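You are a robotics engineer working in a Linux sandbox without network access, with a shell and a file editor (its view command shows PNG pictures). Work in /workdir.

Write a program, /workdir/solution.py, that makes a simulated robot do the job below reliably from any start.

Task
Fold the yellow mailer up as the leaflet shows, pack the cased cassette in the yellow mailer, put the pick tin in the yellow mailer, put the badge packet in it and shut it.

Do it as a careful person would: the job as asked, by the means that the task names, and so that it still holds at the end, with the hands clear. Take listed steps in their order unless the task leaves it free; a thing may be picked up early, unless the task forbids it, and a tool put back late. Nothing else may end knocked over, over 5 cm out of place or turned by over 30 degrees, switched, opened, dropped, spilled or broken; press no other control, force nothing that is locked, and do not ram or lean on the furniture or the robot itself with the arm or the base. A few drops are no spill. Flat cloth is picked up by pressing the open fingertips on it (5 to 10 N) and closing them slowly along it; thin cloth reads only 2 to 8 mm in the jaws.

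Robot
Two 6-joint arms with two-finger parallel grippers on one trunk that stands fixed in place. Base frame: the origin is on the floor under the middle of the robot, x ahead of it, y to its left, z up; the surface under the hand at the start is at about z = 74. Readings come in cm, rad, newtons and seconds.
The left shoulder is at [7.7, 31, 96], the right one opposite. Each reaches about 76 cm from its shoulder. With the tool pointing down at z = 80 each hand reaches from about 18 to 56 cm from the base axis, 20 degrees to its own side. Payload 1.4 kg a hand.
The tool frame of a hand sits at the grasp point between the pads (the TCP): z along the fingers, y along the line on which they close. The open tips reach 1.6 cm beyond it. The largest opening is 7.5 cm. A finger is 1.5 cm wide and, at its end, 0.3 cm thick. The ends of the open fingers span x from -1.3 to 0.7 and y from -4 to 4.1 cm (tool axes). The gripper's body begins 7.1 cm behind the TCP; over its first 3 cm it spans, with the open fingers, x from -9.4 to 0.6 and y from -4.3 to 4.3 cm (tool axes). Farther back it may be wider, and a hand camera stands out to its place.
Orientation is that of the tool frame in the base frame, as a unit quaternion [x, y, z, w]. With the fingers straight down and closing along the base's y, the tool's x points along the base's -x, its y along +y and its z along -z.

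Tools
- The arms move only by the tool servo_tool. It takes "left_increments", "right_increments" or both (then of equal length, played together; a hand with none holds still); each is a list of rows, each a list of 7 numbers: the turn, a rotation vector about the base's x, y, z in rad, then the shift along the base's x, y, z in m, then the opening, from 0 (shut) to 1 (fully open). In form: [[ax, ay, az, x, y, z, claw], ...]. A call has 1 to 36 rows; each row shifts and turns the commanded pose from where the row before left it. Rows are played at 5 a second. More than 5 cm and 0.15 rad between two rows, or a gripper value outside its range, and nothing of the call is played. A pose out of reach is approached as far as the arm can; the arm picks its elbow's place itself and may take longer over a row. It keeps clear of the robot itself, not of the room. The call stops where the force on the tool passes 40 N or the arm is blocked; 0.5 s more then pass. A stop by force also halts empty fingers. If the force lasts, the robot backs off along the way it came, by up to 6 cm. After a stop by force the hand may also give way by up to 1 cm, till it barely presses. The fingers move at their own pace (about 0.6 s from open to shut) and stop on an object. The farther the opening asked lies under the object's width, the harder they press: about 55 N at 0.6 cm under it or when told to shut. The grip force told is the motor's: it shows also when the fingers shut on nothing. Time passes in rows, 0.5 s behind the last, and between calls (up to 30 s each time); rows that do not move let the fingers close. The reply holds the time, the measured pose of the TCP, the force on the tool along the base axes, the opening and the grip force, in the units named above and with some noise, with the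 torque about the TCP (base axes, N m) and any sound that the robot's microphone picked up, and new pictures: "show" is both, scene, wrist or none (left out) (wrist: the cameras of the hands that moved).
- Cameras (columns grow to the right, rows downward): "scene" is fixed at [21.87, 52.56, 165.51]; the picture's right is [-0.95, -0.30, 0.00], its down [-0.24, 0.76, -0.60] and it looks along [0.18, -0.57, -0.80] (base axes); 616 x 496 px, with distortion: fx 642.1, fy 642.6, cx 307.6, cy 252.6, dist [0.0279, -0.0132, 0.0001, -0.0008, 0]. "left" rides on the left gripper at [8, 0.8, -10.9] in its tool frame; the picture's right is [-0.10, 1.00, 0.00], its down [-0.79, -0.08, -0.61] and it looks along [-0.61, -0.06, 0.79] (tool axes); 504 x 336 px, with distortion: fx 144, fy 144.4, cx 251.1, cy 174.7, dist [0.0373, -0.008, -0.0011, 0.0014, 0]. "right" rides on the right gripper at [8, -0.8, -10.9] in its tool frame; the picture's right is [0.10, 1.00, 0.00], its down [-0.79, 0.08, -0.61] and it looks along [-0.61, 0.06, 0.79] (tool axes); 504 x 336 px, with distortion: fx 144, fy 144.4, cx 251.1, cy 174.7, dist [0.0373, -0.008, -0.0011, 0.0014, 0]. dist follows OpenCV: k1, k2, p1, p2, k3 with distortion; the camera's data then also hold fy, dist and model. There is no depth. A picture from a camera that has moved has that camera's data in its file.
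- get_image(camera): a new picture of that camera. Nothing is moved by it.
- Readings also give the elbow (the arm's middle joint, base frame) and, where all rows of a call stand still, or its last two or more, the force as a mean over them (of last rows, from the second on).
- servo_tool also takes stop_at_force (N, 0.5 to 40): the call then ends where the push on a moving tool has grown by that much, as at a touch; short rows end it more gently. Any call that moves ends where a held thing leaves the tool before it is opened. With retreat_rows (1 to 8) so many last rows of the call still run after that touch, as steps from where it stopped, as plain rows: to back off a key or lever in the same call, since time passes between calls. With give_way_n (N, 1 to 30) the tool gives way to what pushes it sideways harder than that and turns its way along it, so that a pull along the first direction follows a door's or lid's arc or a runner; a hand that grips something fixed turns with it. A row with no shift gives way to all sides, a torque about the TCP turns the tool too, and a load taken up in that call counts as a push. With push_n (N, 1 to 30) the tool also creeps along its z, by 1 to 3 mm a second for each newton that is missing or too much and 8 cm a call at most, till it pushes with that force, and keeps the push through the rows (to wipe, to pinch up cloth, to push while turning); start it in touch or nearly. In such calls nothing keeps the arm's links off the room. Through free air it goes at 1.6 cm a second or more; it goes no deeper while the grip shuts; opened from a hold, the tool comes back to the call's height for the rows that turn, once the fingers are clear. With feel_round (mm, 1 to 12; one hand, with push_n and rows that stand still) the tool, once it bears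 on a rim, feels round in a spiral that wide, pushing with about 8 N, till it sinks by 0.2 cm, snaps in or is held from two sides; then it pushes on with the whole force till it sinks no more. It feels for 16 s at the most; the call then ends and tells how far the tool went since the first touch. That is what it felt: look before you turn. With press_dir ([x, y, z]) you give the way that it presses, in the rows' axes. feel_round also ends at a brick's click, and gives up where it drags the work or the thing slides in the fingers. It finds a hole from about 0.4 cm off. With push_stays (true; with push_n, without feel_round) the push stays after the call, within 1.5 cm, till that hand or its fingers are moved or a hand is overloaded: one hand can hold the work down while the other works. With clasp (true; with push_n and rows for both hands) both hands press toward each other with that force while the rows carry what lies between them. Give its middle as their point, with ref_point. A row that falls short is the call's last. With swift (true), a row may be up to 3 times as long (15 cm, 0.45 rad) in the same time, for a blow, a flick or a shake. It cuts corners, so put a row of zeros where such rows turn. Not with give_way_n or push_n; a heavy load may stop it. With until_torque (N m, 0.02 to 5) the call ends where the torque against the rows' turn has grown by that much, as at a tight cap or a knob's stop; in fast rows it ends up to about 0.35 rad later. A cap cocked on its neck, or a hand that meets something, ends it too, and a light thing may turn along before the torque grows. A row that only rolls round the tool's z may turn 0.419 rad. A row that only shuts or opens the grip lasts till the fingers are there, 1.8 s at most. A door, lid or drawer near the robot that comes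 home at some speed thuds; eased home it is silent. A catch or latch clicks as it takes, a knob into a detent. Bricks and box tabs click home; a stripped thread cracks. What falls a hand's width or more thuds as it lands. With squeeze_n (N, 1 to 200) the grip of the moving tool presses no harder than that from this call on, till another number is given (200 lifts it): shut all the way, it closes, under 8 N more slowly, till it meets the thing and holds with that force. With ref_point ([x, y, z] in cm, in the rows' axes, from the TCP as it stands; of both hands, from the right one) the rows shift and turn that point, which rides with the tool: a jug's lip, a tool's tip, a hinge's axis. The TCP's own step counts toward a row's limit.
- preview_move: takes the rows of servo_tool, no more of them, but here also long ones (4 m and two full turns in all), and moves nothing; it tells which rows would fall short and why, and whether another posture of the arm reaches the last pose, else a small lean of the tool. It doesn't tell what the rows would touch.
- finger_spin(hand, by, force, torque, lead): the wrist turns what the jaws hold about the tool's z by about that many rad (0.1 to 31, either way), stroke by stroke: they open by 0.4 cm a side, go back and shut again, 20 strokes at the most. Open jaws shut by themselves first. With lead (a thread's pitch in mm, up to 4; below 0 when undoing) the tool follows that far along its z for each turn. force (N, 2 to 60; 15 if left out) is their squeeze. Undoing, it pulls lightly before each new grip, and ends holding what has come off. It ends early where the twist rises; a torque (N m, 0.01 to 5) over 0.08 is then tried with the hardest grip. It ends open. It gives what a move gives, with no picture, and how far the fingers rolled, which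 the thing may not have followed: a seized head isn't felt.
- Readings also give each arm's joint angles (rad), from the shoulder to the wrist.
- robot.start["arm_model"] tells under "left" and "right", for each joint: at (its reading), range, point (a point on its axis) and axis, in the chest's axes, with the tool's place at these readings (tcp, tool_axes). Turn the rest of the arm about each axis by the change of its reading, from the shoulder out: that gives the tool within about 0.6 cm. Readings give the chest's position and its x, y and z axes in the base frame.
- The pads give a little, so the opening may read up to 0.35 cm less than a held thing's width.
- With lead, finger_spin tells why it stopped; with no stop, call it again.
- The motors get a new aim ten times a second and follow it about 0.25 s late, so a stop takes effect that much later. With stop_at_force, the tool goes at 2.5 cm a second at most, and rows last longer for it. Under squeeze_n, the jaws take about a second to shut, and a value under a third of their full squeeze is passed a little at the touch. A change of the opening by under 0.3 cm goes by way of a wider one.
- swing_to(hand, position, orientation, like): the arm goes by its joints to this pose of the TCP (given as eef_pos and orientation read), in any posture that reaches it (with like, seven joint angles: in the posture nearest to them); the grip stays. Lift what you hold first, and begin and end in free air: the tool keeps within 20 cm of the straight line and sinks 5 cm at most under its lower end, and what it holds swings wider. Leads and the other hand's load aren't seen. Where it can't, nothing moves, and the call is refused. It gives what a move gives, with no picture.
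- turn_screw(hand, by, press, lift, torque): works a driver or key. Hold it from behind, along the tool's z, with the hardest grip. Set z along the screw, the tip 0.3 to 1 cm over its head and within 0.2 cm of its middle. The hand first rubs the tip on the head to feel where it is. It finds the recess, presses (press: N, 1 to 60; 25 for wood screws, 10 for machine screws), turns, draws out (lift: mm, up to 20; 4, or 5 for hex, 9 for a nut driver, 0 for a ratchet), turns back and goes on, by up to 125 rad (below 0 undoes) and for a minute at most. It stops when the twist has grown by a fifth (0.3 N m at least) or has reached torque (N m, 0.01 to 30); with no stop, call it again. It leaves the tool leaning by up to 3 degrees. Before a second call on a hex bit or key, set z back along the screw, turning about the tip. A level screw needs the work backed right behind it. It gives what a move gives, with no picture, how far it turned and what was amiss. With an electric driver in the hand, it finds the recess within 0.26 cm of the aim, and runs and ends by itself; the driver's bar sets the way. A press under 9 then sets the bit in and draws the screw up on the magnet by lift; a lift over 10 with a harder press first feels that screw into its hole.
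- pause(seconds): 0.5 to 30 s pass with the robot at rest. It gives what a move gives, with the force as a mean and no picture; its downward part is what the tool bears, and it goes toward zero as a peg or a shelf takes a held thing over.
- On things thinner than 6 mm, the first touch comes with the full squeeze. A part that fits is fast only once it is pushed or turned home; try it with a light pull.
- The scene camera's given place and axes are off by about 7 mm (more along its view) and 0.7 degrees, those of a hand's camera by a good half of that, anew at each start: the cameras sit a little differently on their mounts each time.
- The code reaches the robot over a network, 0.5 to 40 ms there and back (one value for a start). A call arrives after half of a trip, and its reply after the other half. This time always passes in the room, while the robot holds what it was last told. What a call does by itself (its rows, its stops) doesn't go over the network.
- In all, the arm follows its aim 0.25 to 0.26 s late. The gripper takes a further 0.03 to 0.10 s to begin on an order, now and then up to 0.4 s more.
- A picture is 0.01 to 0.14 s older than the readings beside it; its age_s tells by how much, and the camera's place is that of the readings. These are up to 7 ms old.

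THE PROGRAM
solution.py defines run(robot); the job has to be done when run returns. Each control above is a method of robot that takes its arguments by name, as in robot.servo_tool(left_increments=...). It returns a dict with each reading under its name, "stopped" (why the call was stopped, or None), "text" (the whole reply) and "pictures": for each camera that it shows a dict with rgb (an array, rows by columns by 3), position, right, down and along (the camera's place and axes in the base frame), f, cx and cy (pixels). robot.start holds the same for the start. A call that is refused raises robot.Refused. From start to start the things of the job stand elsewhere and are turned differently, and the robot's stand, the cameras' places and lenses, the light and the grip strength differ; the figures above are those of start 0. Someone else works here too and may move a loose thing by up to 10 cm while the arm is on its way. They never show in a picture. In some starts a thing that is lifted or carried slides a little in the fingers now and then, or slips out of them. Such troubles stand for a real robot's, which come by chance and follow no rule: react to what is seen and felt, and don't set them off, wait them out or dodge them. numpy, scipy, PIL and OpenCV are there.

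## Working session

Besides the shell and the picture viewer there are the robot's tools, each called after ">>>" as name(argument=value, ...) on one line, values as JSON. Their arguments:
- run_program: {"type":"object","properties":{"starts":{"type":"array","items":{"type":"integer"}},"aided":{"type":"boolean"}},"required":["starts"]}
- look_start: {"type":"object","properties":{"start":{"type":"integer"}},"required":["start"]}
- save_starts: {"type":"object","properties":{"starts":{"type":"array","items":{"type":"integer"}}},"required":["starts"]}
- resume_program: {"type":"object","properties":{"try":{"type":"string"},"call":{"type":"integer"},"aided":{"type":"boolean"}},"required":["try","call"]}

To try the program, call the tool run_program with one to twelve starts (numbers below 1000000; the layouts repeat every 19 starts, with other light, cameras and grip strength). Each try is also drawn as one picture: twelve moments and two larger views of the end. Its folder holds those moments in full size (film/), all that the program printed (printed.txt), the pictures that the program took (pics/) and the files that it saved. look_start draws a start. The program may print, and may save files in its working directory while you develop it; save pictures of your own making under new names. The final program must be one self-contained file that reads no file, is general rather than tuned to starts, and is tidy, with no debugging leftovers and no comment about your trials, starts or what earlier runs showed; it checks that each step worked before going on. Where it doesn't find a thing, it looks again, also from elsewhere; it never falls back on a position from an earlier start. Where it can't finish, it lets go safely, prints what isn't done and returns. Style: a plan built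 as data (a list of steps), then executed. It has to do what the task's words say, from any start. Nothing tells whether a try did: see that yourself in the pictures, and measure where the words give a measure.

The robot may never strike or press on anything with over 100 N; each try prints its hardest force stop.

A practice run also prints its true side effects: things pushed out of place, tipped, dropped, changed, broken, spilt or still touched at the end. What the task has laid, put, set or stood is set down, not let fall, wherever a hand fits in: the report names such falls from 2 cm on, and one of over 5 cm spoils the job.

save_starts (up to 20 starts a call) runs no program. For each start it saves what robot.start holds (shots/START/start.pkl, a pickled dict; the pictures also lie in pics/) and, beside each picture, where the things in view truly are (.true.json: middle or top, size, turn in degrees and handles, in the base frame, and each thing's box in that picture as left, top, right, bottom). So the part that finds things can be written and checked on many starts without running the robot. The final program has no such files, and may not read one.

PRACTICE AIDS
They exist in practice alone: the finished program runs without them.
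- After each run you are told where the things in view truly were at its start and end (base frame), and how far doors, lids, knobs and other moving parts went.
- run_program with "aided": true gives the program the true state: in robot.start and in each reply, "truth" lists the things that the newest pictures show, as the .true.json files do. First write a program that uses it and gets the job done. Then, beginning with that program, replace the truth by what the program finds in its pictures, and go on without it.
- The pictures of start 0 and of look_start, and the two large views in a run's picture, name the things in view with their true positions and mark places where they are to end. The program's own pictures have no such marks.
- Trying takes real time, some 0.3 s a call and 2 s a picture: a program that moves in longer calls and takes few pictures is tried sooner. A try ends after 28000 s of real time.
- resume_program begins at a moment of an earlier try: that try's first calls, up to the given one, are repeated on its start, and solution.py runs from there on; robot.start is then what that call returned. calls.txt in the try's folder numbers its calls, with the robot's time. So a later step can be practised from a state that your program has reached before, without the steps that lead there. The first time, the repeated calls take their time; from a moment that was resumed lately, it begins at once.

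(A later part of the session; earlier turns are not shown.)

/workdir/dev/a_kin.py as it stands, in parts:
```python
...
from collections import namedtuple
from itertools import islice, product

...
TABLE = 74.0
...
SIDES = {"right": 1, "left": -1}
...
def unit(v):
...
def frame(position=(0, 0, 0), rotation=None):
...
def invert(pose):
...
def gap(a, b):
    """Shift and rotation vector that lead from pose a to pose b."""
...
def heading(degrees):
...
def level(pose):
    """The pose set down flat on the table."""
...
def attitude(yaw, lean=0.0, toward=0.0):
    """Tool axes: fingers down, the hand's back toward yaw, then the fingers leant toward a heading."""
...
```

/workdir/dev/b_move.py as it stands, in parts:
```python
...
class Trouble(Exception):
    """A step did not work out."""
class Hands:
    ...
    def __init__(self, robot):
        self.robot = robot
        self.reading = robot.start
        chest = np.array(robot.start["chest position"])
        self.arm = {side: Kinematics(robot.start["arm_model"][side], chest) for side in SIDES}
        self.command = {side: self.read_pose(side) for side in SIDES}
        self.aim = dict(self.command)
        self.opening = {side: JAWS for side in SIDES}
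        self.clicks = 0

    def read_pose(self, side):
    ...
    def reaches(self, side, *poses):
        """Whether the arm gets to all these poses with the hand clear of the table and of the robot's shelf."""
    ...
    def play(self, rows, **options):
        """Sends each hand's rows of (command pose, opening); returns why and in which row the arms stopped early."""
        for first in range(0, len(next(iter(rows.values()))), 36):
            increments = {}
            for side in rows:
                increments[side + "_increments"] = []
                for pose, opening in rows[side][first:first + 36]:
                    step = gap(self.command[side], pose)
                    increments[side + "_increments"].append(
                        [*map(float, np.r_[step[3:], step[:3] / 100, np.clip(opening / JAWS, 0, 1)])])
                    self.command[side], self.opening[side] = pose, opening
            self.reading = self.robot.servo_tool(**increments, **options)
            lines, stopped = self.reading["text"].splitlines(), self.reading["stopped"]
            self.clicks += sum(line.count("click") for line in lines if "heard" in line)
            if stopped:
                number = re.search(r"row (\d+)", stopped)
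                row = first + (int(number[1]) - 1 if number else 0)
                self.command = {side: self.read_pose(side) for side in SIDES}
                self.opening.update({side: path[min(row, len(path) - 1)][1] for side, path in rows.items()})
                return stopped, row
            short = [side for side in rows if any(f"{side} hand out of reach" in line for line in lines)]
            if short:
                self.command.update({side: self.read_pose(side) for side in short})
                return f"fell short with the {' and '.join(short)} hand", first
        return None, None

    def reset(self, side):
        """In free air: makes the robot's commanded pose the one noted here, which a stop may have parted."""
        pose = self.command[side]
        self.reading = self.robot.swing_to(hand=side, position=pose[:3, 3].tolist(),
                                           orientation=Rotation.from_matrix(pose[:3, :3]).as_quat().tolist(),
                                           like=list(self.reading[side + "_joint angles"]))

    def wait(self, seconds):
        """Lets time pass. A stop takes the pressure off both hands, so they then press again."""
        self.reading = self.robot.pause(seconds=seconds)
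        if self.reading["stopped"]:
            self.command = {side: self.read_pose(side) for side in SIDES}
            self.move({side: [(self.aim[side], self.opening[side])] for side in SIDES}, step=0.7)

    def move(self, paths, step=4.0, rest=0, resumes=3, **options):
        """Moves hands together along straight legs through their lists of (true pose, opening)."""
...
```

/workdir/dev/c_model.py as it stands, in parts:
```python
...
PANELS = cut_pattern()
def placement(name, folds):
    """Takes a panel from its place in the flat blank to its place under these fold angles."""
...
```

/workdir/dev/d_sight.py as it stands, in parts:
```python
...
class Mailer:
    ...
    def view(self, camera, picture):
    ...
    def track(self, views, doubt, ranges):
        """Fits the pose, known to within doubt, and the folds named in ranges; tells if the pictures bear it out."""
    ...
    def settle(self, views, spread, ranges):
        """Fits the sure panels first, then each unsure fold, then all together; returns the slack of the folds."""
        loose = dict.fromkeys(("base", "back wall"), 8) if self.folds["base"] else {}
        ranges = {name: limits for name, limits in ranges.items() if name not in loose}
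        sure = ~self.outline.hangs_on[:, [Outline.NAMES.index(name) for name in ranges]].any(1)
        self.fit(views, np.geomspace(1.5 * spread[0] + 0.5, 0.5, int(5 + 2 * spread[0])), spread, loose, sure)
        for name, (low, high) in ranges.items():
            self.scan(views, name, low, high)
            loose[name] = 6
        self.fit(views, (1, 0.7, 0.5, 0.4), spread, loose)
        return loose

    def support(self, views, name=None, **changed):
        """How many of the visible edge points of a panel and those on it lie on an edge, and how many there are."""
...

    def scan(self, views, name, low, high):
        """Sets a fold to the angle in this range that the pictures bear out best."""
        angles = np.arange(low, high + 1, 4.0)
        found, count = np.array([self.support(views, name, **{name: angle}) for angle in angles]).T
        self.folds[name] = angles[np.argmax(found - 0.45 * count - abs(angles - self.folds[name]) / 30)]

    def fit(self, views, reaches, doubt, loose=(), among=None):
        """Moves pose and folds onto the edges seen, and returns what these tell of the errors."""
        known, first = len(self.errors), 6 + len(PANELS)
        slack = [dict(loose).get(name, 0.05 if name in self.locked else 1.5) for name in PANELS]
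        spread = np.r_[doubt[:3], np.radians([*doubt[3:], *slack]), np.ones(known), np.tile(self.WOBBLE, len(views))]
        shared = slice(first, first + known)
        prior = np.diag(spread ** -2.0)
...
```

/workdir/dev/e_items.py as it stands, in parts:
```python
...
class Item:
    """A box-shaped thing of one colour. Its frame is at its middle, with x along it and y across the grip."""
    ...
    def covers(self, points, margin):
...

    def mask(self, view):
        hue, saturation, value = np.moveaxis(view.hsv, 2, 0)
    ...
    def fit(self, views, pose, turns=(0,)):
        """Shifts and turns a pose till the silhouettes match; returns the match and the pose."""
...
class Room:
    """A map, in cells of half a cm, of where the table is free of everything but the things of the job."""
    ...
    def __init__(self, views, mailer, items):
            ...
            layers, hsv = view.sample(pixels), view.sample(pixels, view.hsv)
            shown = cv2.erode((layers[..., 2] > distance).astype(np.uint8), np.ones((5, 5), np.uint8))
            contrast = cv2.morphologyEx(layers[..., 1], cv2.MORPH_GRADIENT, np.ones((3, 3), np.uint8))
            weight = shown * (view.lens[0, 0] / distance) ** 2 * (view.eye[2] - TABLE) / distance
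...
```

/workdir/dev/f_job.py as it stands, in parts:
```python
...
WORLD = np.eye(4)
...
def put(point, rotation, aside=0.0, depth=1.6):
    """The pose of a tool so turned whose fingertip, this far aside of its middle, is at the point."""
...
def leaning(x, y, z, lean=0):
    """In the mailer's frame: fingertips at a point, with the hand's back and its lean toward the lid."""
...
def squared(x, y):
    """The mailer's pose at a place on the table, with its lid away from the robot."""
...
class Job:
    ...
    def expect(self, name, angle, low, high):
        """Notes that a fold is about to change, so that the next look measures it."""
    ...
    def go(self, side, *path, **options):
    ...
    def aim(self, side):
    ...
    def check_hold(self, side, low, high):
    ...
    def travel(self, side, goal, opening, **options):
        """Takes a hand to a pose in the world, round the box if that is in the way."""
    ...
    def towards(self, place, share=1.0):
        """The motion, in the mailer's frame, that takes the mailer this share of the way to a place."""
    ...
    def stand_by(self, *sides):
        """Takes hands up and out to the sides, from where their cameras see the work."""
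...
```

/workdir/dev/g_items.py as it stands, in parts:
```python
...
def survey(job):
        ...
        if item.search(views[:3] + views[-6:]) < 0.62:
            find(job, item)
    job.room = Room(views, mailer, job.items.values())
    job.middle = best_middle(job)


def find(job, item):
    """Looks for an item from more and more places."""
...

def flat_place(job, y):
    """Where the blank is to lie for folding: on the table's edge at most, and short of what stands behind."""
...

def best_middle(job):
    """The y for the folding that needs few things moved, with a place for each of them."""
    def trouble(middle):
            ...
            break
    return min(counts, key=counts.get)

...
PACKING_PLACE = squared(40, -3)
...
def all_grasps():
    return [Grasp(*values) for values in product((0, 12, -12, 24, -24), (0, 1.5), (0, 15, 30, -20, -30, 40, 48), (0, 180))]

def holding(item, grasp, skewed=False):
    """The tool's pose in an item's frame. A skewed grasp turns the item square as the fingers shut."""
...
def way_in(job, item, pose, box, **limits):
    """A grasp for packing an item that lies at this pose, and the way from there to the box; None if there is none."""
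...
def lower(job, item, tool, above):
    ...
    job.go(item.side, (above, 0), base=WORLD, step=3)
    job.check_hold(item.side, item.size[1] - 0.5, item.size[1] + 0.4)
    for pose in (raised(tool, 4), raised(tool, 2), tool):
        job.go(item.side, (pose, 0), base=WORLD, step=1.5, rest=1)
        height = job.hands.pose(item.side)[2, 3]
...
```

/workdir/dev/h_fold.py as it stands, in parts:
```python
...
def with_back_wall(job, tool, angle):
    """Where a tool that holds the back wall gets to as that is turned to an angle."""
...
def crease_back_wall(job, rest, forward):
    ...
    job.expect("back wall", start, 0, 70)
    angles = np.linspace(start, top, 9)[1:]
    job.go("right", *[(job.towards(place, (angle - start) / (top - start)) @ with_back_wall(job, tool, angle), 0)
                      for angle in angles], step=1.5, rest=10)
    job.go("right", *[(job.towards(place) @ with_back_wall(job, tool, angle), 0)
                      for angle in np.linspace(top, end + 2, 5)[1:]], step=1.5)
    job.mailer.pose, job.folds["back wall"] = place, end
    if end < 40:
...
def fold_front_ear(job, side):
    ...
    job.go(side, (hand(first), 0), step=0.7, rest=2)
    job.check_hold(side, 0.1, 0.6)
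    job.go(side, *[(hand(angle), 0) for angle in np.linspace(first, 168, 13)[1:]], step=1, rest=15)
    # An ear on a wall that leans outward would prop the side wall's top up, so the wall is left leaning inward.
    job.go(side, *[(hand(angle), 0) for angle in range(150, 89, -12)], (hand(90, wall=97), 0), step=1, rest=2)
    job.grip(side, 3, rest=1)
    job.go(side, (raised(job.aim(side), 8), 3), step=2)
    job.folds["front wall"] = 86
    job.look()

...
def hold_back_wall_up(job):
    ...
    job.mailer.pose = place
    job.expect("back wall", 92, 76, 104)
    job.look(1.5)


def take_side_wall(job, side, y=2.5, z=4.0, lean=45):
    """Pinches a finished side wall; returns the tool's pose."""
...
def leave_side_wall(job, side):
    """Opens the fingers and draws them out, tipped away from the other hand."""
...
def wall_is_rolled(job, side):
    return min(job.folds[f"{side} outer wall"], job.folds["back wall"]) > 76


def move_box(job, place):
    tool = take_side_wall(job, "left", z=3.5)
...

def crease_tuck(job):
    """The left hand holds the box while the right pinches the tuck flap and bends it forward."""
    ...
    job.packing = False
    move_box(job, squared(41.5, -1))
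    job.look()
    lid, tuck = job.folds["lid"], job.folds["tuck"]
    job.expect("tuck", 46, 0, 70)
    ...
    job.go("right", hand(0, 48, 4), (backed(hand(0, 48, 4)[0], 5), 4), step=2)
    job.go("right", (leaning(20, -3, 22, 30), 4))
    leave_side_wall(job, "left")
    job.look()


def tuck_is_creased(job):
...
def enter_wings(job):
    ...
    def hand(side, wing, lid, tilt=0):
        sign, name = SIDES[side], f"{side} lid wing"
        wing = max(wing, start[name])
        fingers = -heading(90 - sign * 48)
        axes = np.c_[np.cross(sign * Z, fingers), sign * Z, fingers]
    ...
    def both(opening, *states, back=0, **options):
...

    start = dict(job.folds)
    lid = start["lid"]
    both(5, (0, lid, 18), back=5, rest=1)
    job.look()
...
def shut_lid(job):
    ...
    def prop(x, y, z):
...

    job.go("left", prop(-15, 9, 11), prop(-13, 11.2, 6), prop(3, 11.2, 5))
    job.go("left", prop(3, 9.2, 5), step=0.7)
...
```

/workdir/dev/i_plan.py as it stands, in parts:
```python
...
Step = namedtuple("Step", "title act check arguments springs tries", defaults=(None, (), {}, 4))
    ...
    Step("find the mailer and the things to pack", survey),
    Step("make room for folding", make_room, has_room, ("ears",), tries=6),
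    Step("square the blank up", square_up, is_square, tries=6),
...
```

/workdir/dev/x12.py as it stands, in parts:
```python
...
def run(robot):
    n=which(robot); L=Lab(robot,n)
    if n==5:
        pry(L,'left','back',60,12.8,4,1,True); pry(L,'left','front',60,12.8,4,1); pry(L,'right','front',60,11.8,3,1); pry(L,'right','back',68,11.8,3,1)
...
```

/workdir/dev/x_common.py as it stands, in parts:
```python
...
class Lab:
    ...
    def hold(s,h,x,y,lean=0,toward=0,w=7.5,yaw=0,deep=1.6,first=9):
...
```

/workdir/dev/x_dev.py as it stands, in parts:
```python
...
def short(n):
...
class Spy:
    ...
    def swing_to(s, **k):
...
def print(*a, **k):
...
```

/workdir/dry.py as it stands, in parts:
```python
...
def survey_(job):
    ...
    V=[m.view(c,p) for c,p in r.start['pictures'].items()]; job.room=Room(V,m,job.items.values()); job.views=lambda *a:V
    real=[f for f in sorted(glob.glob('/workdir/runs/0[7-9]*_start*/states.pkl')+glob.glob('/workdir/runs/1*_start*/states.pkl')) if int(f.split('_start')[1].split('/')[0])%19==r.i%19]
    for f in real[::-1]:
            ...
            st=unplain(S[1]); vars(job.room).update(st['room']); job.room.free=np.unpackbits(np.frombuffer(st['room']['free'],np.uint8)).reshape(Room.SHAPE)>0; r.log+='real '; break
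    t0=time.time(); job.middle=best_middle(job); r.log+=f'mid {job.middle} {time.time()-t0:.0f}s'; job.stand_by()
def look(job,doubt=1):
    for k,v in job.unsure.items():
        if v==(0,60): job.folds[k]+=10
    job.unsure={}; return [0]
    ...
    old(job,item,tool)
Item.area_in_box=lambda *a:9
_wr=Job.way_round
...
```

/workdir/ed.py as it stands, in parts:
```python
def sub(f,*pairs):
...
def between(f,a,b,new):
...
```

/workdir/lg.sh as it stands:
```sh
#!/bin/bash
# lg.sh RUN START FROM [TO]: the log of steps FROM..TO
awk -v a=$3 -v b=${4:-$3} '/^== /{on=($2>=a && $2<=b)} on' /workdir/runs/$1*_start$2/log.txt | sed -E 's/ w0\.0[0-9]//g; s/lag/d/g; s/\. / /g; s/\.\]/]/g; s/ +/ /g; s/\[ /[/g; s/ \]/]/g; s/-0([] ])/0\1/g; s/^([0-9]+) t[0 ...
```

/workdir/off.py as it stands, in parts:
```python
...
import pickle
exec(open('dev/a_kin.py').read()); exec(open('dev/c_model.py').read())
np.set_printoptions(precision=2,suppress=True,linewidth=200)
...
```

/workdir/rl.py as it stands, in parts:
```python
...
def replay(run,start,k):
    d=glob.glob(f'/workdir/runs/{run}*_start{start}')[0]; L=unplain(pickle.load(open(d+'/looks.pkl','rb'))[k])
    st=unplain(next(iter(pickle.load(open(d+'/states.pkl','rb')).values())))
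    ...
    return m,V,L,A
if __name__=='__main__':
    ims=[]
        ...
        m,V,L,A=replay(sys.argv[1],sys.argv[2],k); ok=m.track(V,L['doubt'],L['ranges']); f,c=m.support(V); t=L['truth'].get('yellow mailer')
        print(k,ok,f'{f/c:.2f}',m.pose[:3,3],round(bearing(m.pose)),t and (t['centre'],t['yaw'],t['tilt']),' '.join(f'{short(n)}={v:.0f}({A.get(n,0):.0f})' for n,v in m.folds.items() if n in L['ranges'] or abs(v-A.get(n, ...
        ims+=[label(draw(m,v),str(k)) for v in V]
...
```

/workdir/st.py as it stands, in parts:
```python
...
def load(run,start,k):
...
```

```bash
cd /workdir; ./lg.sh 076 73 13 | cut -c1-240 | head -48
```

```text
== 13 roll the left wall in call 286 t 373
287 1416>984 L[-16.5 -1.7 1.8] d[0 -0.2 -0.3] F[-2 -2 2] w7.50
288 1416>985 L[-16.4 -1.7 0] d[0 -0.2 -2.1] F[-6 -8 20] w7.48
289 1424>924 R[16.7 -0.2 10] d[-0.1 0.2 0.4] F[0 -1 -3] w7.49
290 1592>1426 R[9.3 8.2 11.8] d[-0.1 0.1 0.3] F[1 -3 0] w3.01
 LOOK31 pics..117 ok 0.79/488 0.6s M[37.2 -7.3 73.8 -89.7] err[-1 0 0.3] 
294 1592>1428 R[9.3 8.1 5.2] d[-0.2 0 -0.1] F[0 0 1] w3.01
295 1592>1429 R[9.2 8 5] d[-0.1 0.1 0.1] F[0 1 1] w0.24 M[38.2 -7.5 74.1 -90 0]
296 1593>924 L[-16.7 -2 7.4] d[0.1 0 0.1] F[-1 1 -3] w7.49
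297 1709>1595 R[7.8 1.1 4.9] d[0.1 -0.3 -0.2] F[-1 0 2] w0.24 | bw=51 M[33.6 -5.8 74.1 -93 0]
 LOOK32 pics..120 FAILED 0.14/442 1.0s M[35.5 -6 74 -90] err[1.9 -0.2 3] bw=92(51)
# Trouble (roll the left wall in): the mailer does not look as expected.
301 1927>1916 R[9.2 2.9 4.6] d[-0.2 0 0.1] F[1 -1 2] w3.03 | bw=42
302 1927>1918 R[9.2 -0.7 6.5] d[-0.2 0 0.2] F[0 2 -1] w3.03
303 1927>1916 L[-15.5 -0.2 7.2] d[0.1 -0.1 0.1] F[2 1 -1] w7.49
304 1927>1918 L[-15.7 -1.8 10.7] d[0.3 -0.1 0.2] F[0 1 -2] w7.49
305 1919>1018 R[21.1 -1.6 16.9] d[-0.1 0.2 0.2] F[-2 -4 -3] w3.99 L[-21.2 -1.4 16.9] d[0.2 -0.1 0.2] F[1 0 -1] w4.04
306 257>2025 R[21 -1.4 16.9] d[0 0 0.1] F[0 -1 0] w3.99
307 257>2025 L[-21.1 -1.4 16.9] d[0.1 0 0.1] F[-2 -1 -1] w4.04
 LOOK33 pics..123 ok 0.63/707 4.8s M[32.6 -5.9 73.9 -92.7] err[-1 -0.1 0.3] bw=42(42) low=82(0) lwt=40(0) liw=94(-0)
# Not yet done: roll the left wall in.
311 1592>1426 R[8.9 7.5 12.6] d[0.2 -0.1 -0.2] F[0 -2 1] w3.03
 LOOK34 pics..126 ok 0.59/661 0.7s M[32.5 -5.8 73.9 -92.4] err[-1.1 0 0.6] low=83(0) lwt=40(0) liw=94(-0)
315 1592>1428 R[9.1 7.2 5.7] d[0 0.1 -0.3] F[1 -2 2] w3.03
316 1592>1429 R[9.1 7.2 5.6] d[0.1 0.1 -0.2] F[-1 1 1] w0.19
317 1709>1595 R[9 6 4.9] d[0.1 -0.1 -0.4] F[2 -1 5] w0.20 | rbe=85 bw=92 M[37.3 -5.6 74.4 -95 2]
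 LOOK35 pics..129 ok 0.60/526 0.5s M[36.4 -6 74 -94.3] err[-0.9 -0.4 0.7] bw=91(92) low=87(0) lwt=40(0) liw=94(-0)
321 1710>1659 L[-21.4 0.6 13.1] d[-0.1 -0.1 -0.1] F[1 -1 1] w6.46
322 1710>1660 L[-9.5 0.4 7.6] d[0.2 0.1 0.2] F[-1 0 -3] w6.46
323 1710>1661 L[-8.4 0.6 3.7] d[0 0 -0.2] F[0 0 1] w5.57
324 1715>1675 L[-10 0.4 2.5] d[0 0.1 0.2] F[2 0 0] w1.60 | lbe=90
325 1715>1677 L[-9.8 0.6 2.8] d[-0.2 -0.1 -0.2] F[-3 0 4] w0.76 g52 | lfe=86 lbe=84
326 1715>1678 L[-9.1 0.1 2.6] d[0.1 0.4 0.4] F[3 1 2] w0.22 | lfe=89 lbe=90 M[37.2 -6 74.5 -93 2]
# Trouble (roll the left wall in): the left fingers read 0.2 cm.
327 1927>1916 R[9 2.8 4.9] d[0 0 -0.1] F[0 -1 2] w3.02
328 1927>1918 R[9.1 -0.4 7.3] d[0 0 0] F[-2 3 -3] w3.02
329 1927>1916 L[-9 0 2.6] d[0 0 0] F[-1 -1 0] w3.03 | bw=41 M[36.7 -6.1 75.2 -94 10]
330 1927>1918 L[-8.8 -1.9 5.9] d[-0.1 -0.1 0.1] F[1 2 -1] w3.03
331 1919>1018 R[21 -0.5 17.1] d[0 0 0] F[0 -2 -1] w3.99 L[-20.7 -3.7 16.8] d[-0.1 0.1 0.1] F[1 0 -1] w4.02 | fw=83 M[38.1 -6.2 78.1 -94 42]
332 257>2025 R[21 -0.5 17.1] d[0 0 0] F[-1 0 0] w3.99
333 257>2025 L[-20.8 -3.7 16.8] d[0 0.1 0.1] F[1 0 -1] w4.02
 LOOK36 pics..132 ok 0.78/667 2.3s M[35.7 -6.1 74 -93.6] err[-2.4 0.1 0.4] bw=41(41) low=1(0) lwt=11(0) liw=35(-0)
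# Not yet done: roll the left wall in.
337 1592>1426 R[9.2 11 9.9] d[-0.1 0 -0.1] F[2 -2 -1] w3.01
 LOOK37 pics..135 ok 0.78/609 0.6s M[35.7 -6.1 74 -93.5] err[-2.4 0.1 0.5] lwt=11(0) liw=35(-0)
341 1592>1428 R[9.1 11.2 3.1] d[0 -0.2 -0.3] F[1 -1 1] w3.01
342 1592>1429 R[9.1 11 2.9] d[0 0 -0.1] F[0 0 -1] w0.20 | rbe=90
343 1592>1434 R[9.1 7.7 5.7] d[0.1 -0.1 -0.1] F[-1 3 0] w0.20 | bw=44 M[36.7 -6.2 74.1 -94 0]
```

```bash
cd /workdir; ./lg.sh 076 61 10 11 | cut -c1-200 | grep -B6 -A22 STOP | head -50
```

```text
224 1527 L[-5.2 -10 2.4] d[0.3 0 0.2] F[-2 1 2] w3.99
225 1529 L[-4.6 -8 5] d[-0.4 -0.7 -0.9] F[0 -1 2] w0.27 | fw=54 M[43.1 -7.4 74.6 -90 3]
226 1533 L[-4.5 -7.8 4.6] d[-0.6 -1.1 -1] F[0 -3 4] w0.27 | fw=122 M[37.8 -7.4 74.4 -91 1]
 LOOK19 pics..89 ok 0.82/622 0.7s M[36.8 -6.8 74.2 -90.5] err[-1 0.6 0.5] fw=121(122)
230 1538>984 R[4.4 3.3 1.9] d[0.2 -0.2 -0.4] F[0 -2 2] w1.53
231 1538>985 R[4.2 3.3 -0.3] d[0.4 -0.2 -3.1] F[2 -4 17] w1.52
232 1540 L[-5.2 -1.6 3.6] d[0.3 3.5 -1.9] F[-1 -3 3] w3.82 | bw=30 STOP stopped in row 9 (right hand): the force on the tool passed its li
# Trouble (stand the front wall up): the arms stopped in row 9 (right hand): the force on the tool passed its limit at 40 N (the readings are from after the stop); the commanded pose is now the measur
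233 1927>1916 R[4.2 3.3 0] d[0 -0.1 0.1] F[0 -1 3] w3.03
234 1927>1918 R[4.5 2.6 3.3] d[-0.2 -0.1 0.8] F[1 0 -3] w3.03
235 1927>1916 L[-5.1 -0.9 3.3] d[-0.1 -0.7 0.3] F[-1 -2 3] w4.80 | fw=103 M[39.7 -7.4 74.1 -94 0]
236 1927>1918 L[-7.8 0.3 5.5] d[0 -0.9 1] F[-1 -5 0] w4.79 | bw=33 fw=76 M[42.1 -6.8 74.9 -102 7]
237 1919>1018 R[20.6 -2.4 16] d[0.1 -0.2 0.3] F[0 6 2] w4.02 L[-21.4 -1.8 16.5] d[0 -1.2 1] F[-1 -1 -1] w4.01
238 257>2025 R[20.6 -2.6 16.1] d[0.1 0.1 0.2] F[0 -1 -3] w4.02
239 257>2025 L[-21.3 -2.9 17.4] d[0 0 0.1] F[1 3 0] w4.01
 LOOK20 pics..92 ok 0.76/842 1.1s M[40.9 -6.1 74 -101.8] err[-1.2 0.7 0.2] fw=72(74)
# Not yet done: stand the front wall up.
243 1522 R[14.1 -0.1 14.1] d[-0.1 0.2 0] F[5 -5 -2] w3.07 L[-12.3 -10 13.1] d[0.3 0 -0.1] F[-1 -3 0] w4.01
244 1523 L[-8.5 -8 9.5] d[0 0.1 -0.2] F[0 -4 1] w4.01
 LOOK21 pics..95 ok 0.74/724 0.5s M[40.9 -6.1 74.5 -101.8] err[-1.2 0.7 0.2] 
248 1527 L[-5 -6.9 6.1] d[0.1 0.1 -0.1] F[-4 -6 1] w4.01
249 1529 L[-4.9 -7.2 4.9] d[-0.1 -0.3 -0.2] F[0 3 0] w0.26 M[42.4 -6.9 74.5 -102 3]
250 1533 L[-2.7 -9 3.2] d[-0.4 -0.6 -1.4] F[-1 -5 3] w0.26 | fw=123 M[37.2 -7.4 74.5 -90 2]
 LOOK22 pics..98 ok 0.79/640 0.7s M[36 -6.7 74.2 -89.4] err[-1.2 0.7 0.6] fw=122(123)
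254 1538>984 R[4.6 3 1.6] d[0 0 -0.1] F[0 1 2] w1.50
255 1538>985 R[4.3 3.3 -0.3] d[0.3 -0.2 -3] F[2 -4 19] w1.51 M[37.2 -7.2 74.1 -89 0]
256 1540 L[-5.1 -0.4 3.1] d[0.1 2.4 -1.4] F[-2 1 8] w3.86 g3 | lfe=-5 bw=30 rfe=-5 fw=138
257 1542 L[-5 -0.1 2.7] d[0.1 2.5 -2.5] F[-6 -3 15] w3.87 g3 | lfe=-16 rfe=-16 fw=143
258 1543>263 | lfe=-22 rfe=-22
```

```bash
cd /workdir; ./lg.sh 076 61 11 21 | grep -E "^[0-9]+ .*R\[.*F\[-?[0-3] -?[0-3] -?[0-3]\]" | sed -E 's/.*^//; s/^([0-9]+) ([^ ]+) .*R(\[[^]]*\]) d(\[[^]]*\]).*/\1 \2 \3 \4/' | awk 'NR%3==0' | head -30; grep -n "swing_to" runs/076_start61/calls.txt | head; ./lg.sh 076 61 20 | cut -c1-250 | head -34
```

```text
271 1573 [12.8 -7 5] [0 -0.1 -0.2]
275 1578 [9 -1.6 4.9] [0 0.2 -0.5]
281 1566>984 [16.3 0.1 1.8] [0.2 -0.1 -0.3]
305 1592>1428 [9 8.4 5.4] [0 -0.1 -0.3]
314 1655>1627 [9.5 2.5 4.8] [-0.4 -0.3 -0.2]
338 1719>1018 [19.7 -1.8 17.3] [0.2 0.2 0]
351 1712>1660 [8.5 0.9 8] [0.1 -0.3 -0.2]
360 1715>1675 [8.9 1.7 3.2] [1 -1.1 -0.6]
366 1715>1691 [9.8 -0.1 2.5] [-0.8 0.6 0.6]
384 1248>964 [23.3 8.2 11.4] [-0.7 0.4 0.4]
390 1352 [19.8 -0.6 14.9] [-0.9 0.6 0.7]
395 1359>1279 [0.7 2.8 4.7] [-0.7 0.6 0]
454 1762 [8.1 7.7 27.2] [-0.9 0.3 0.3]
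457 1766 [4.7 5 19.5] [-0.8 0.5 0.1]
467 1802 [17 5.9 17.5] [-0.7 0.6 0.3]
478 1815>1793 [9.1 -4.7 11.4] [-0.8 0.5 0.6]
486 1819 [3.4 -6.9 10.7] [-0.8 0.5 -0.1]
492 1802 [13.6 -2.2 16.4] [-0.5 0.5 0.1]
511 1819 [3.1 -7.2 10.4] [-0.6 0.5 -0.3]
521 1804 [11.2 0.9 13.6] [-0.5 0.6 0.1]
529 1919>1018 [6.3 -15.6 16.5] [-0.3 0.7 0.4]
539 1804 [10.5 1.7 14.3] [-0.1 0 -0.3]
547 1919>1018 [4.2 -18.2 16.6] [0.1 0.2 0.1]
238:238 312.1 s swing_to
239:239 312.9 s swing_to
530:530 716.2 s swing_to
531:531 716.9 s swing_to
548:548 733.3 s swing_to
549:549 734.0 s swing_to
== 20 fold the lid's wings in call 466 t 631
467 1802 R[17 5.9 17.5] d[-0.7 0.6 0.3] F[-1 -2 -1] w5.01 L[-16.1 6.5 18] d[-0.1 0 -0.1] F[0 0 0] w5.01
 LOOK41 pics..166 ok 0.85/885 0.4s M[41.4 -1.4 73.9 -90.3] err[-1.1 0.7 -0.3] 
471 1804 R[13.6 6.8 14.2] d[-0.9 0.5 0.1] F[-1 -8 0] w5.01 L[-12.7 7.3 14.3] d[0.1 0 0.1] F[-1 -2 -1] w5.01
472 1805 R[13.4 6 14.2] d[-0.7 0.7 0.2] F[0 -1 0] w0.18 L[-12.5 7 14.5] d[-0.1 -0.3 0] F[0 -3 0] w0.22 | rlw=7 llw=11 M[42.7 -1.9 74.2 -93 0]
473 1809 R[9 3.1 14.7] d[-1 -0.2 0.2] F[6 1 0] w0.22 L[-6.9 2.1 15.1] d[-1 0.7 -0.3] F[-5 -8 -1] w0.22 | rlw=102 llw=81 M[42.6 -4.6 74.3 -83 1] cassette[45.9 -4.6 77.9 102 90] tin[41.8 -7.8 75.2 7 1] packet[40.2 -1.6 75.3 7 1]
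 LOOK42 pics..169 ok 0.73/844 0.7s M[41.7 -3.5 74.1 -82.7] err[-0.9 1.1 0.3] rlw=103(102) llw=81(81)
477 1813 R[8.7 -0.3 12.9] d[-0.7 -0.4 -1.5] F[2 1 5] w0.19 L[-6.8 -1.3 12.4] d[-1.1 0.6 -1.2] F[0 -5 6] w0.22 | lwt=92 liw=88 lid=28 tuck=42 M[44.3 -6.9 75.3 -76 7] cassette[47.1 -6.5 79.2 108 84] tin[43.7 -10.2 76.3 14 7] packet[41.4 -4.3 75.8 14 7]
478 1815>1793 R[9.1 -4.7 11.4] d[-0.8 0.5 0.6] F[-1 2 -3] w2.51 | rlw=84
479 1815>1794 R[16 -5.1 12.8] d[-0.8 0.8 0.8] F[-1 -2 -1] w2.51
480 1795>1018 R[19.8 -11 16.8] d[-0.7 0.7 0.5] F[0 -2 -1] w4.01
481 1816 R[3.2 -1.5 21.9] d[-0.6 0.6 0.3] F[5 -8 -4] M[44.7 -6.8 75.4 -75 7]
482 1817 R[3.1 -1.3 20.1] d[-0.6 -0.6 -2] F[-1 3 9] | tuck=50 M[44.7 -6.3 75.1 -74 5] cassette[47.7 -5.7 78.9 111 86] tin[44.4 -9.6 76.1 16 5]
483 1818>1793 L[-7.9 -4.1 11.8] d[-0.2 0 0.2] F[3 1 -2] w2.54 | lid=25 llw=74 tuck=57 M[43.2 -6.5 74.2 -78 0] cassette[47 -6.1 77.8 107 90] tin[42.8 -10.2 75.1 13 0] packet[40.6 -3.8 75.1 12 0]
484 1818>1794 L[-14.9 -4.3 13.5] d[-0.3 0 0.1] F[1 1 -2] w2.54
485 1795>1018 L[-22.5 -5.1 16.4] d[-0.1 0.1 0.1] F[-2 -4 -2] w4.02 | tuck=61
486 1819 R[3.4 -6.9 10.7] d[-0.8 0.5 -0.1] F[1 0 2] | rlw=58 lid=20 llw=48 tuck=87
487 1820 R[3.3 -7 19] d[-0.7 0.6 0.6] F[2 -3 -3] | lid=14 tuck=47
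488 1821>1018 R[19.7 -11 16.8] d[-0.6 0.6 0.4] F[-1 6 2] w3.96 L[-22.5 -5.1 16.4] d[-0.1 0.1 0.1] F[0 -2 0] w4.02
 LOOK43 pics..172 ok 0.78/895 0.8s M[42.4 -5.8 73.9 -77.8] err[-0.9 0.7 0.2] lid=13(14) tuck=49(47) rlw=54(58) llw=46(48)
# Not yet done: fold the lid's wings in.
492 1802 R[13.6 -2.2 16.4] d[-0.5 0.5 0.1] F[-1 0 0] w4.96 L[-13.8 -1.1 16.9] d[-0.1 0 -0.1] F[0 0 0] w4.90
 LOOK44 pics..175 ok 0.79/765 0.4s M[42.2 -5.7 73.8 -78.1] err[-1.1 0.8 -0.1] 
496 1804 R[11.4 1.1 13.4] d[-0.5 0.7 0.3] F[0 -7 0] w4.96 L[-11.4 1.9 13.7] d[0.1 0.2 0.2] F[-1 -2 1] w4.90
497 1805 R[11.3 1 13.4] d[-0.4 0.8 0.4] F[0 -1 2] w0.24 L[-11.3 2 13.9] d[0 0.1 0] F[0 1 0] w0.23
498 1809 R[8.8 0.7 13.7] d[-0.8 0.1 0] F[5 2 2] w0.24 L[-7.3 -0.2 13.8] d[-0.6 1.1 -0.2] F[-6 -3 1] w0.24 | rlw=101 llw=82 M[43.3 -8.7 74.3 -72 1] cassette[46.9 -7.8 77.9 113 90] tin[43.2 -12.5 75.3 19 1] packet[40.3 -6.4 75.2 19 1]
 LOOK45 pics..178 ok 0.66/814 0.6s M[42.3 -7.7 74.1 -71.7] err[-1 1 0.3] rlw=101(101) llw=82(82)
502 1813 R[8.4 -0.8 12.4] d[-0.4 0 -0.8] F[2 3 4] w0.24 L[-7.4 -2.1 12.1] d[-0.5 1.2 -0.6] F[-3 -5 4] w0.23 | lid=28 M[43.9 -10.4 75 -65 5] cassette[47.2 -9 78.8 120 88] tin[44.2 -14.2 76.2 26 5] packet[40.6 -8.5 75.7 26 5]
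503 1815>1793 R[8.8 -4.9 11.9] d[-0.5 0.6 0.4] F[-1 1 -8] w2.54 | rlw=84
504 1815>1794 R[15.6 -5.2 13.2] d[-0.4 0.7 0.8] F[-2 0 -4] w2.54
505 1795>1018 R[13.6 -13.7 16.4] d[-0.4 0.6 0.3] F[1 -5 -3] w4.03
506 1816 R[3 -1.6 22.3] d[-0.4 0.6 0.1] F[2 -6 -4]
507 1817 R[3 -1.6 19.9] d[-0.4 -0.2 -1.6] F[0 2 6] | tuck=52 M[44.5 -9.9 74.9 -63 4] cassette[47.7 -8.3 78.6 122 89] tin[44.9 -13.7 76 28 4]
508 1818>1793 L[-8.3 -4.3 12.1] d[0.1 0.1 0.3] F[1 0 -2] w2.53 | rlw=80 lid=24 llw=56 tuck=56 M[43.7 -10.1 74.2 -66 0] cassette[47.5 -8.7 77.8 121 90] tin[44.5 -13.9 75.1 26 0] packet[40.6 -8.2 75.1 25 0]
```

```bash
cd /workdir; for d in runs/07[3-6]_start*; do r=$(basename $d); run=${r%%_*}; s=${r##*start}; echo -n "$r: "; for k in 6 8 9; do ./lg.sh $run $s $k | grep -E "^[0-9]" | grep -oE "bw=[0-9]+" | tr -d 'bw=' | tr '\n' ' '; echo -n "| "; done; ./lg.sh $run $s 13 | grep -E "^[0-9]" | grep -oE "bw=[0-9]+" | head -1; done 2>/dev/null | grep -v ": | | | $"; cat runs/076_start68/printed.txt | wc -l; grep -c . runs/076_start68/calls.txt; grep -il "slid\|slip" runs/07*/*.txt | head
```

```text
073_start29: | | | 074_start26: 52 25 20 | 82 42 35 | 92 48 42 | bw=92
074_start32: 48 20 | 80 41 35 | 91 48 41 | bw=92
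074_start39: 53 26 20 | 64 32 26 69 36 30 | 72 38 33 75 40 35 76 40 36 77 42 37 | 074_start41: 55 27 21 | 81 42 35 | 92 48 42 | bw=92
075_start42: 46 18 | 80 41 34 | 92 49 41 | bw=91
075_start44: 34 12 6 10 55 27 21 | 79 41 34 | 92 48 41 | bw=91
075_start47: 54 27 21 | 76 40 32 | 92 48 41 | bw=91
075_start49: 37 14 10 54 26 21 | 71 36 30 | 90 47 40 92 43 | bw=90
075_start50: 55 28 22 | 74 38 31 | 92 48 41 92 47 | bw=91
075_start52: | | | 076_start61: 44 17 | 77 40 32 | 92 48 41 | bw=91
076_start66: 55 27 21 | 72 37 30 | 92 47 41 | bw=92
076_start68: 29 10 2 6 37 14 10 44 17 | 78 40 33 | 92 47 41 | bw=90
076_start69: 40 15 12 55 27 21 | 77 40 33 | 92 49 41 | bw=92
076_start71: 49 21 | 76 40 32 | 92 48 41 | bw=91
076_start73: 53 25 21 | 82 42 35 | 45 29 34 92 47 42 | bw=51
15
517
```

```bash
cd /workdir; cat > e1.py <<'E'
from ed import sub, between
# resync after stops
sub('b_move.py',
 ('''                self.command = {side: self.read_pose(side) for side in SIDES}
                self.opening.update({side: path[min(row, len(path) - 1)][1] for side, path in rows.items()})
                return stopped, row
''','''                self.opening.update({side: path[min(row, len(path) - 1)][1] for side, path in rows.items()})
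                self.take_up()
                return stopped, row
'''),
 ('''        if self.reading["stopped"]:
            self.command = {side: self.read_pose(side) for side in SIDES}
            self.move(''','''        if self.reading["stopped"]:
            self.take_up()
            self.move('''),
 ('''        """In free air: makes the robot's commanded pose the one noted here, which a stop may have parted."""
        pose = self.command[side]
        self.reading = self.robot.swing_to(hand=side, position=pose[:3, 3].tolist(),
                                           orientation=Rotation.from_matrix(pose[:3, :3]).as_quat().tolist(),
                                           like=list(self.reading[side + "_joint angles"]))
''','''        """Makes the robot's commanded pose the one noted here, which a stop may have parted."""
        pose = self.command[side]
        with suppress(self.robot.Refused):
            self.reading = self.robot.swing_to(hand=side, position=pose[:3, 3].tolist(),
                                               orientation=Rotation.from_matrix(pose[:3, :3]).as_quat().tolist(),
                                               like=list(self.reading[side + "_joint angles"]))

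    def take_up(self):
        """After a stop: commands both hands to stay where they are."""
        for side in SIDES:
            self.command[side] = self.read_pose(side)
            self.reset(side)
'''))
sub('a_kin.py', ('from itertools','from contextlib import suppress\nfrom itertools'))
# room: what the items hide
sub('e_items.py',
 ('''            shown = cv2.erode((layers[..., 2] > distance).astype(np.uint8), np.ones((5, 5), np.uint8))
''','''            hidden = np.any([item.hides(ground, view.eye) for item in items], axis=0) | (layers[..., 2] < distance)
            shown = cv2.erode((~hidden).astype(np.uint8), np.ones((5, 5), np.uint8))
'''),
 ('''    def mask(self, view):''','''    def hides(self, points, eye):
        """Which points of the table the item hides from an eye."""
        return np.any([self.covers(points + (eye - points) * height / (eye[2] - TABLE), 0.6)
                       for height in np.arange(1.0, self.size[2] + 1)], axis=0)

    def mask(self, view):'''))
# scan from several guesses
sub('d_sight.py',
 ('''        for name, (low, high) in ranges.items():
            self.scan(views, name, low, high)
            loose[name] = 6
''','''        guesses = [{}]
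        if any(PANELS[name][0] in ranges for name in ranges):
            guesses += [dict(zip(ranges, ends)) for ends in zip(*ranges.values())]
        self.folds.update(max((self.scan(views, ranges, guess) for guess in guesses), key=lambda entry: entry[0])[1])
        loose.update(dict.fromkeys(ranges, 6))
'''))
between('d_sight.py','    def scan(self','    def fit(self, views, reaches','''    def scan(self, views, ranges, guess):
        """From a guess, finds fold by fold the angles that the pictures bear out best; returns a score and these."""
        folds = dict(guess)
        for name, (low, high) in ranges.items():
            angles = np.arange(low, high + 1, 4.0)
            found, count = np.array([self.support(views, name, **{**folds, name: angle}) for angle in angles]).T
            folds[name] = angles[np.argmax(found - 0.45 * count - abs(angles - self.folds[name]) / 30)]
        found, count = self.support(views, **folds)
        return found - 0.45 * count, folds

''')
# far things
sub('g_items.py',
 ('''    job.room = Room(views, mailer, job.items.values())
    job.middle = best_middle(job)
''','''    job.room = Room(views, mailer, job.items.values())
'''),
 ('''def flat_place(job, y):''','''def is_too_far(job, item):
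    """Whether a flat item lies beyond all grasps that are steep enough to be sure."""
    grasps = [grasp for grasp in all_grasps() if not grasp.short and grasp.lean <= 30]
    return item.size[2] < 3 and not any(job.hands.reaches(item.side, item.pose @ holding(item, grasp, True))
                                        for grasp in grasps)


def draw_near(job, item):
    """Puts the fingertips behind or on a flat item and slides it toward the arm."""
    def hand(ahead, z, lean=45):
        x, y, _ = item.pose[:3, 3] - job.hands.arm[side].points[0]
        azimuth = np.degrees(np.arctan2(y, x))
        point = level(item.pose)[:3, 3] + ahead * heading(azimuth) + z * Z
        return put(point, attitude(azimuth, lean, azimuth))

    side = item.side
    job.travel(side, hand(-10, 15, 35), 2.5, rest=2)
    find(job, item)
    ahead = next((ahead for ahead in range(5, -3, -1) if job.hands.reaches(side, hand(ahead, 0.7), hand(ahead, 5))), None)
    if ahead is None:
        raise Trouble(f"the {item.name} is out of reach")
    job.go(side, (hand(ahead, 5), 2.5), base=WORLD)
    job.go(side, (hand(ahead, 0.7), 2.5), (hand(ahead - 9, 0.5, 38), 2.5), base=WORLD, step=1)
    job.go(side, (hand(ahead - 9, 6, 35), 2.5), (hand(-16, 15, 25), 2.5), base=WORLD, rest=2)
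    find(job, item)


def gather(job):
    for item in job.items.values():
        if is_too_far(job, item):
            draw_near(job, item)
            job.stand_by(item.side)


def all_in_reach(job):
    return not any(is_too_far(job, item) for item in job.items.values())


def flat_place(job, y):'''),
 ('def best_middle(job):\n    """The y for the folding that needs few','def choose_middle(job):\n    """Picks the y for the folding that needs few'),
 ('    return min(counts, key=counts.get)','    job.middle = min(counts, key=counts.get)'),
 ('(0, 15, 30, -20, -30, 40, 48)','(0, 15, 30, -20, -30, 40)'),
 ('''    find(job, item)
    if way_in(job, item, item.pose, job.box) is None:
''','''    find(job, item)
    if is_too_far(job, item):
        draw_near(job, item)
    if way_in(job, item, item.pose, job.box) is None:
'''),
 ('''    job.check_hold(item.side, item.size[1] - 0.5, item.size[1] + 0.4)
    _, above, tool =''','''    job.check_hold(item.side, item.size[1] - 0.5, item.size[1] + 0.4)
    job.look(1.5)
    _, above, tool ='''))
sub('i_plan.py',
 ('''    Step("make room for folding",''','''    Step("bring far things within reach", gather, all_in_reach),
    Step("choose where to fold", choose_middle),
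    Step("make room for folding",'''),
 ('''    job.stand_by()
    for side in SIDES:
        hands.reset(side)
''','''    job.stand_by()
    for side in SIDES:
        hands.reset(side)
'''))
# back wall, walls
sub('h_fold.py',
 ('''    angles = np.linspace(start, top, 9)[1:]
    job.go("right", *[(job.towards(place, (angle - start) / (top - start)) @ with_back_wall(job, tool, angle), 0)
                      for angle in angles], step=1.5, rest=10)
    job.go("right", *[(job.towards(place) @ with_back_wall(job, tool, angle), 0)
                      for angle in np.linspace(top, end + 2, 5)[1:]], step=1.5)
''','''    # The table's friction helps the bend when the mailer is pulled, and twists the ear out of line when it is pushed.
    pulled = place[0, 3] < job.mailer.pose[0, 3]
    job.go("right", *[(job.towards(place, share * pulled) @ with_back_wall(job, tool, start + share * (top - start)), 0)
                      for share in np.linspace(0, 1, 9)[1:]], step=1.5, rest=10)
    job.go("right", *[(job.towards(place, pulled) @ with_back_wall(job, tool, angle), 0)
                      for angle in np.linspace(top, end + 5, 5)[1:]], step=1.5)
    job.go("right", (job.towards(place) @ with_back_wall(job, tool, end + 2), 0), step=1.5)
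'''),
 ('''    job.expect("back wall", 92, 76, 104)
    job.look(1.5)
''','''    job.expect("back wall", 92, 32, 104)
    job.look(2)
    if job.folds["back wall"] < 84:
        raise Trouble("the back wall did not come up")
'''),
 ('''    return min(job.folds[f"{side} outer wall"], job.folds["back wall"]) > 76
''','''    return f"{side} inner wall" in job.mailer.locked and job.folds["back wall"] > 76
'''))
between('h_fold.py','def move_box','# -----','''def box_is_at(job, place):
    offset = gap(job.mailer.pose, place)
    return np.hypot(*offset[:2]) < 2.5 and abs(np.degrees(offset[5])) < 6


def take_box(job):
    """Pinches the box's left wall, clear of the lid's wing."""
    job.look(1.5)
    take_side_wall(job, "left", 2.5 if job.folds["lid"] < 8 else -1.5, 3.5)


def slide_box(job, place):
    job.go("left", (job.towards(place) @ job.aim("left"), 0), step=1.5, rest=2)
    job.mailer.pose = place


def move_box(job, place):
    take_box(job)
    slide_box(job, place)
    leave_side_wall(job, "left")
    job.look(1.5)


def keep_box_at(job, place):
    job.look(1.5)
    if not box_is_at(job, place):
        move_box(job, place)


def place_box(job):
    job.middle = PACKING_PLACE[1, 3]
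    move_box(job, PACKING_PLACE)
    job.packing = True


def box_is_placed(job):
    return box_is_at(job, PACKING_PLACE)


''')
sub('h_fold.py',
 ('''def crease_tuck(job):''','''SHUTTING_PLACE = squared(41.5, -1)


def crease_tuck(job):'''),
 ('''    move_box(job, squared(41.5, -1))
    job.look()
''','''    take_box(job)
    slide_box(job, squared(39, -3))
    job.look()
'''),
 ('''    job.go("right", (leaning(20, -3, 22, 30), 4))
    leave_side_wall(job, "left")
    job.look()
''','''    job.go("right", (leaning(20, -3, 22, 30), 4))
    slide_box(job, SHUTTING_PLACE)
    leave_side_wall(job, "left")
    job.look(1.5)
'''),
 ('''    start = dict(job.folds)
    lid = start["lid"]
''','''    def note_grips():
        """Measures the wings, and where on them the hands have got hold."""
        job.expect("lid", lid, lid - 10, lid + 14)
        for side in SIDES:
            job.expect(f"{side} lid wing", 90, 60, 112)
        job.look()
        for side in SIDES:
            name = f"{side} lid wing"
            grips[side] = invert(placement(name, job.folds)) @ job.aim(side)

    keep_box_at(job, SHUTTING_PLACE)
    start, grips = dict(job.folds), {}
    lid = start["lid"]
'''),
 ('''        wing = max(wing, start[name])
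        fingers''','''        if side in grips:
            return placement(name, {**job.folds, "lid": lid, name: wing}) @ grips[side]
        wing = max(wing, start[name])
        fingers'''),
 ('''        job.check_hold(side, 0.1, 0.6)
        job.expect(f"{side} lid wing", 88, 40, 100)
    both(0, *[(wing, lid) for wing in (15, 30, 45, 60, 75, 86, 93)], step=1.5)
    job.look()
''','''        job.check_hold(side, 0.1, 0.6)
    both(0, *[(wing, lid) for wing in (15, 30, 45, 60, 75, 86, 93)], step=1.5, rest=2)
    note_grips()
    for _ in range(2):
        if min(job.folds[f"{side} lid wing"] for side in SIDES) < 89:
            both(0, (94, lid), step=1, rest=2)
            note_grips()
'''),
 ('''    job.go("left", prop(-15, 9, 11),''','''    keep_box_at(job, SHUTTING_PLACE)
    job.go("left", prop(-15, 9, 11),'''))
E
python3 e1.py; head -20 dev/a_kin.py; sed -i 's/job.middle=best_middle(job); r.log+=f.mid {job.middle} {time.time()-t0:.0f}s.; //' dry.py; grep -n "best_middle\|n==3\|n in (6" dry.py; cat mk.sh dr.sh
```

```text
import re
from collections import namedtuple
from contextlib import suppress
from itertools import islice, product

import cv2
import numpy as np
from scipy.spatial.transform import Rotation

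# Lengths are in cm. Angles are in degrees, except for joint angles and rotation vectors.
TABLE = 74.0
JAWS = 7.5
SIDES = {"right": 1, "left": -1}
OTHER = {"right": "left", "left": "right"}
X, Y, Z = np.eye(3)


# ---------------------------------------------------------------- geometry

def unit(v):
68:        if n==3: job.mailer.pose=frame([*np.random.uniform(-2,2,2),0])@flat_place(job,job.middle)@frame(rotation=turn(Z,np.random.uniform(-6,6)))
71:            if n in (6,8,9) and not st.check(job,*st.arguments): r.log+=f' again{n}'; st.act(job,*st.arguments)
#!/bin/bash
# mk.sh            : final program
# mk.sh dev [RUN STEP] [STOP]: with the recorder; RUN STEP resumes before that step
cd /workdir
cat dev/[a-i]_*.py > solution.py
if [ "$1" = dev ]; then
python3 - "$@" >> solution.py <<'P'
import sys,pickle,glob,base64,os
a=sys.argv[2:]
print('\nSTOP=',int(os.environ.get('STOP',99)))
if a:
    f=glob.glob(f'runs/{a[0]}*/states.pkl')[0]; s=pickle.load(open(f,'rb'))[int(a[1])]
    print('STATE=',repr(base64.b64encode(pickle.dumps(s,2)).decode())); print(f.split('/')[1],'call',s['call'],file=sys.stderr)
else: print('STATE=None')
P
cat dev/x_dev.py >> solution.py
fi
python3 -m py_compile solution.py
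#!/bin/bash
cd /workdir; python3 dry.py 0 2 4 6 8 10 12 14 16 18 > /tmp/d1.txt 2>&1 & python3 dry.py 1 3 5 7 9 11 13 15 17 > /tmp/d2.txt 2>&1; wait
cat /tmp/d1.txt /tmp/d2.txt | sed -E 's/\.( |\])/\1/g; s/\[ /[/g; s/  +/ /g; s/ lean 0//g' | sort -n | cut -c1-300
```

```bash
cd /workdir; python3 - <<'E'
s=open('dry.py').read()
s=s.replace("if n==3:","if n==5:").replace("n in (6,8,9)","n in (8,10,11)")
s=s.replace("Item.area_in_box=","""_dn=draw_near
def draw_near(job,item):
    _dn(job,item); job.robot.log+=f' DRAW{item.pose[:2,3].round()}'; item.pose=frame(-6*unit((item.pose[:3,3]-[6,30,0])*(1,1,0)))@item.pose
Item.area_in_box=""")
s=s.replace("            if n in (8,","            if n==2: r.log+=f' mid {job.middle}'\n            if n in (1,8,")
s=s.replace("0[7-9]*_start*/states.pkl')","07[7-9]_start*/states.pkl')+glob.glob('/workdir/runs/0[89]*_start*/states.pkl')")
open('dry.py','w').write(s)
E
cat > t33.py <<'E'
# replay all looks with several ranges of a run
import sys
exec(open('rl.py').read().split("if __name__")[0])
for run,s in [a.split(':') for a in sys.argv[1:]]:
    d=glob.glob(f'/workdir/runs/{run}*_start{s}')[0]
    for k,L in enumerate(pickle.load(open(d+'/looks.pkl','rb'))):
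        if not any(PANELS[n][0] in L['ranges'] for n in L['ranges']): continue
        m,V,L,A=replay(run,s,k); import time; t0=time.time(); ok=m.track(V,L['doubt'],L['ranges']); f,c=m.support(V)
        print(run,s,k,ok,f'{f/c:.2f} {time.time()-t0:.1f}s',' '.join(f'{short(n)}={v:.0f}({A.get(n,0):.0f})' for n,v in m.folds.items() if n in L['ranges']))
E
python3 t33.py 076:68 076:73 076:61 076:66 076:69 076:71 075:49 075:42
```

```text
076 68 24 True 0.92 2.9s fw=84(86) rfe=-9(-10) lfe=-11(-10)
076 68 33 True 0.92 2.0s row=0(0) rwt=0(-0) riw=-1(0)
076 68 39 True 0.75 1.0s lid=2(-1) tuck=-1(-0)
076 68 41 True 0.75 0.9s lid=3(-0) tuck=-0(-0)
076 68 46 True 0.77 1.8s lid=41(39) tuck=42(45) rlw=34(36) llw=86(88)
076 68 47 True 0.77 2.5s lid=41(39) tuck=43(45) rlw=34(36) llw=86(88)
076 68 48 True 0.76 2.7s lid=41(39) tuck=43(45) rlw=34(36) llw=86(88)
076 68 49 True 0.77 2.4s lid=41(39) tuck=43(45) rlw=34(36) llw=86(88)
076 73 26 True 0.76 2.6s fw=85(87) rfe=-9(-11) lfe=-12(-11)
076 73 33 True 0.76 8.8s bw=42(42) low=0(0) lwt=-0(0) liw=-1(-0)
076 73 36 True 0.82 5.3s bw=41(41) low=0(0) lwt=-1(0) liw=-1(-0)
076 73 40 True 0.82 4.6s bw=42(40) low=0(0) lwt=0(0) liw=-1(-0)
076 73 45 True 0.80 5.4s bw=46(70) low=49(49) lwt=27(35) liw=43(33)
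076 61 23 True 0.82 3.9s fw=83(86) rfe=-7(-10) lfe=-10(-10)
076 61 43 True 0.78 2.5s lid=13(14) tuck=49(47) rlw=54(58) llw=46(48)
076 61 46 True 0.79 1.9s lid=13(14) tuck=51(49) rlw=55(59) llw=44(48)
076 61 49 True 0.80 3.0s lid=9(15) tuck=50(48) rlw=59(59) llw=37(38)
076 61 52 True 0.81 2.9s lid=9(10) tuck=47(46) rlw=58(59) llw=37(38)
076 66 21 True 0.84 3.2s fw=84(87) rfe=-9(-11) lfe=-12(-11)
076 66 41 True 0.84 2.5s lid=46(47) tuck=41(43) rlw=90(88) llw=90(88)
076 66 43 True 0.98 1.9s lid=97(97) tuck=80(82)
076 69 22 True 0.89 2.7s fw=84(86) rfe=-8(-9) lfe=-7(-9)
076 69 42 True 0.85 2.0s lid=44(44) tuck=41(44) rlw=88(88) llw=87(88)
076 69 44 True 0.94 1.4s lid=95(96) tuck=81(83)
076 71 27 True 0.85 2.8s fw=86(87) rfe=-10(-11) lfe=-11(-11)
075 49 24 True 0.85 2.8s fw=85(87) rfe=-10(-12) lfe=-12(-12)
075 49 46 True 0.76 1.5s lid=15(32) tuck=42(40)
075 42 23 True 0.81 3.0s fw=83(87) rfe=-8(-11) lfe=-10(-11)
```

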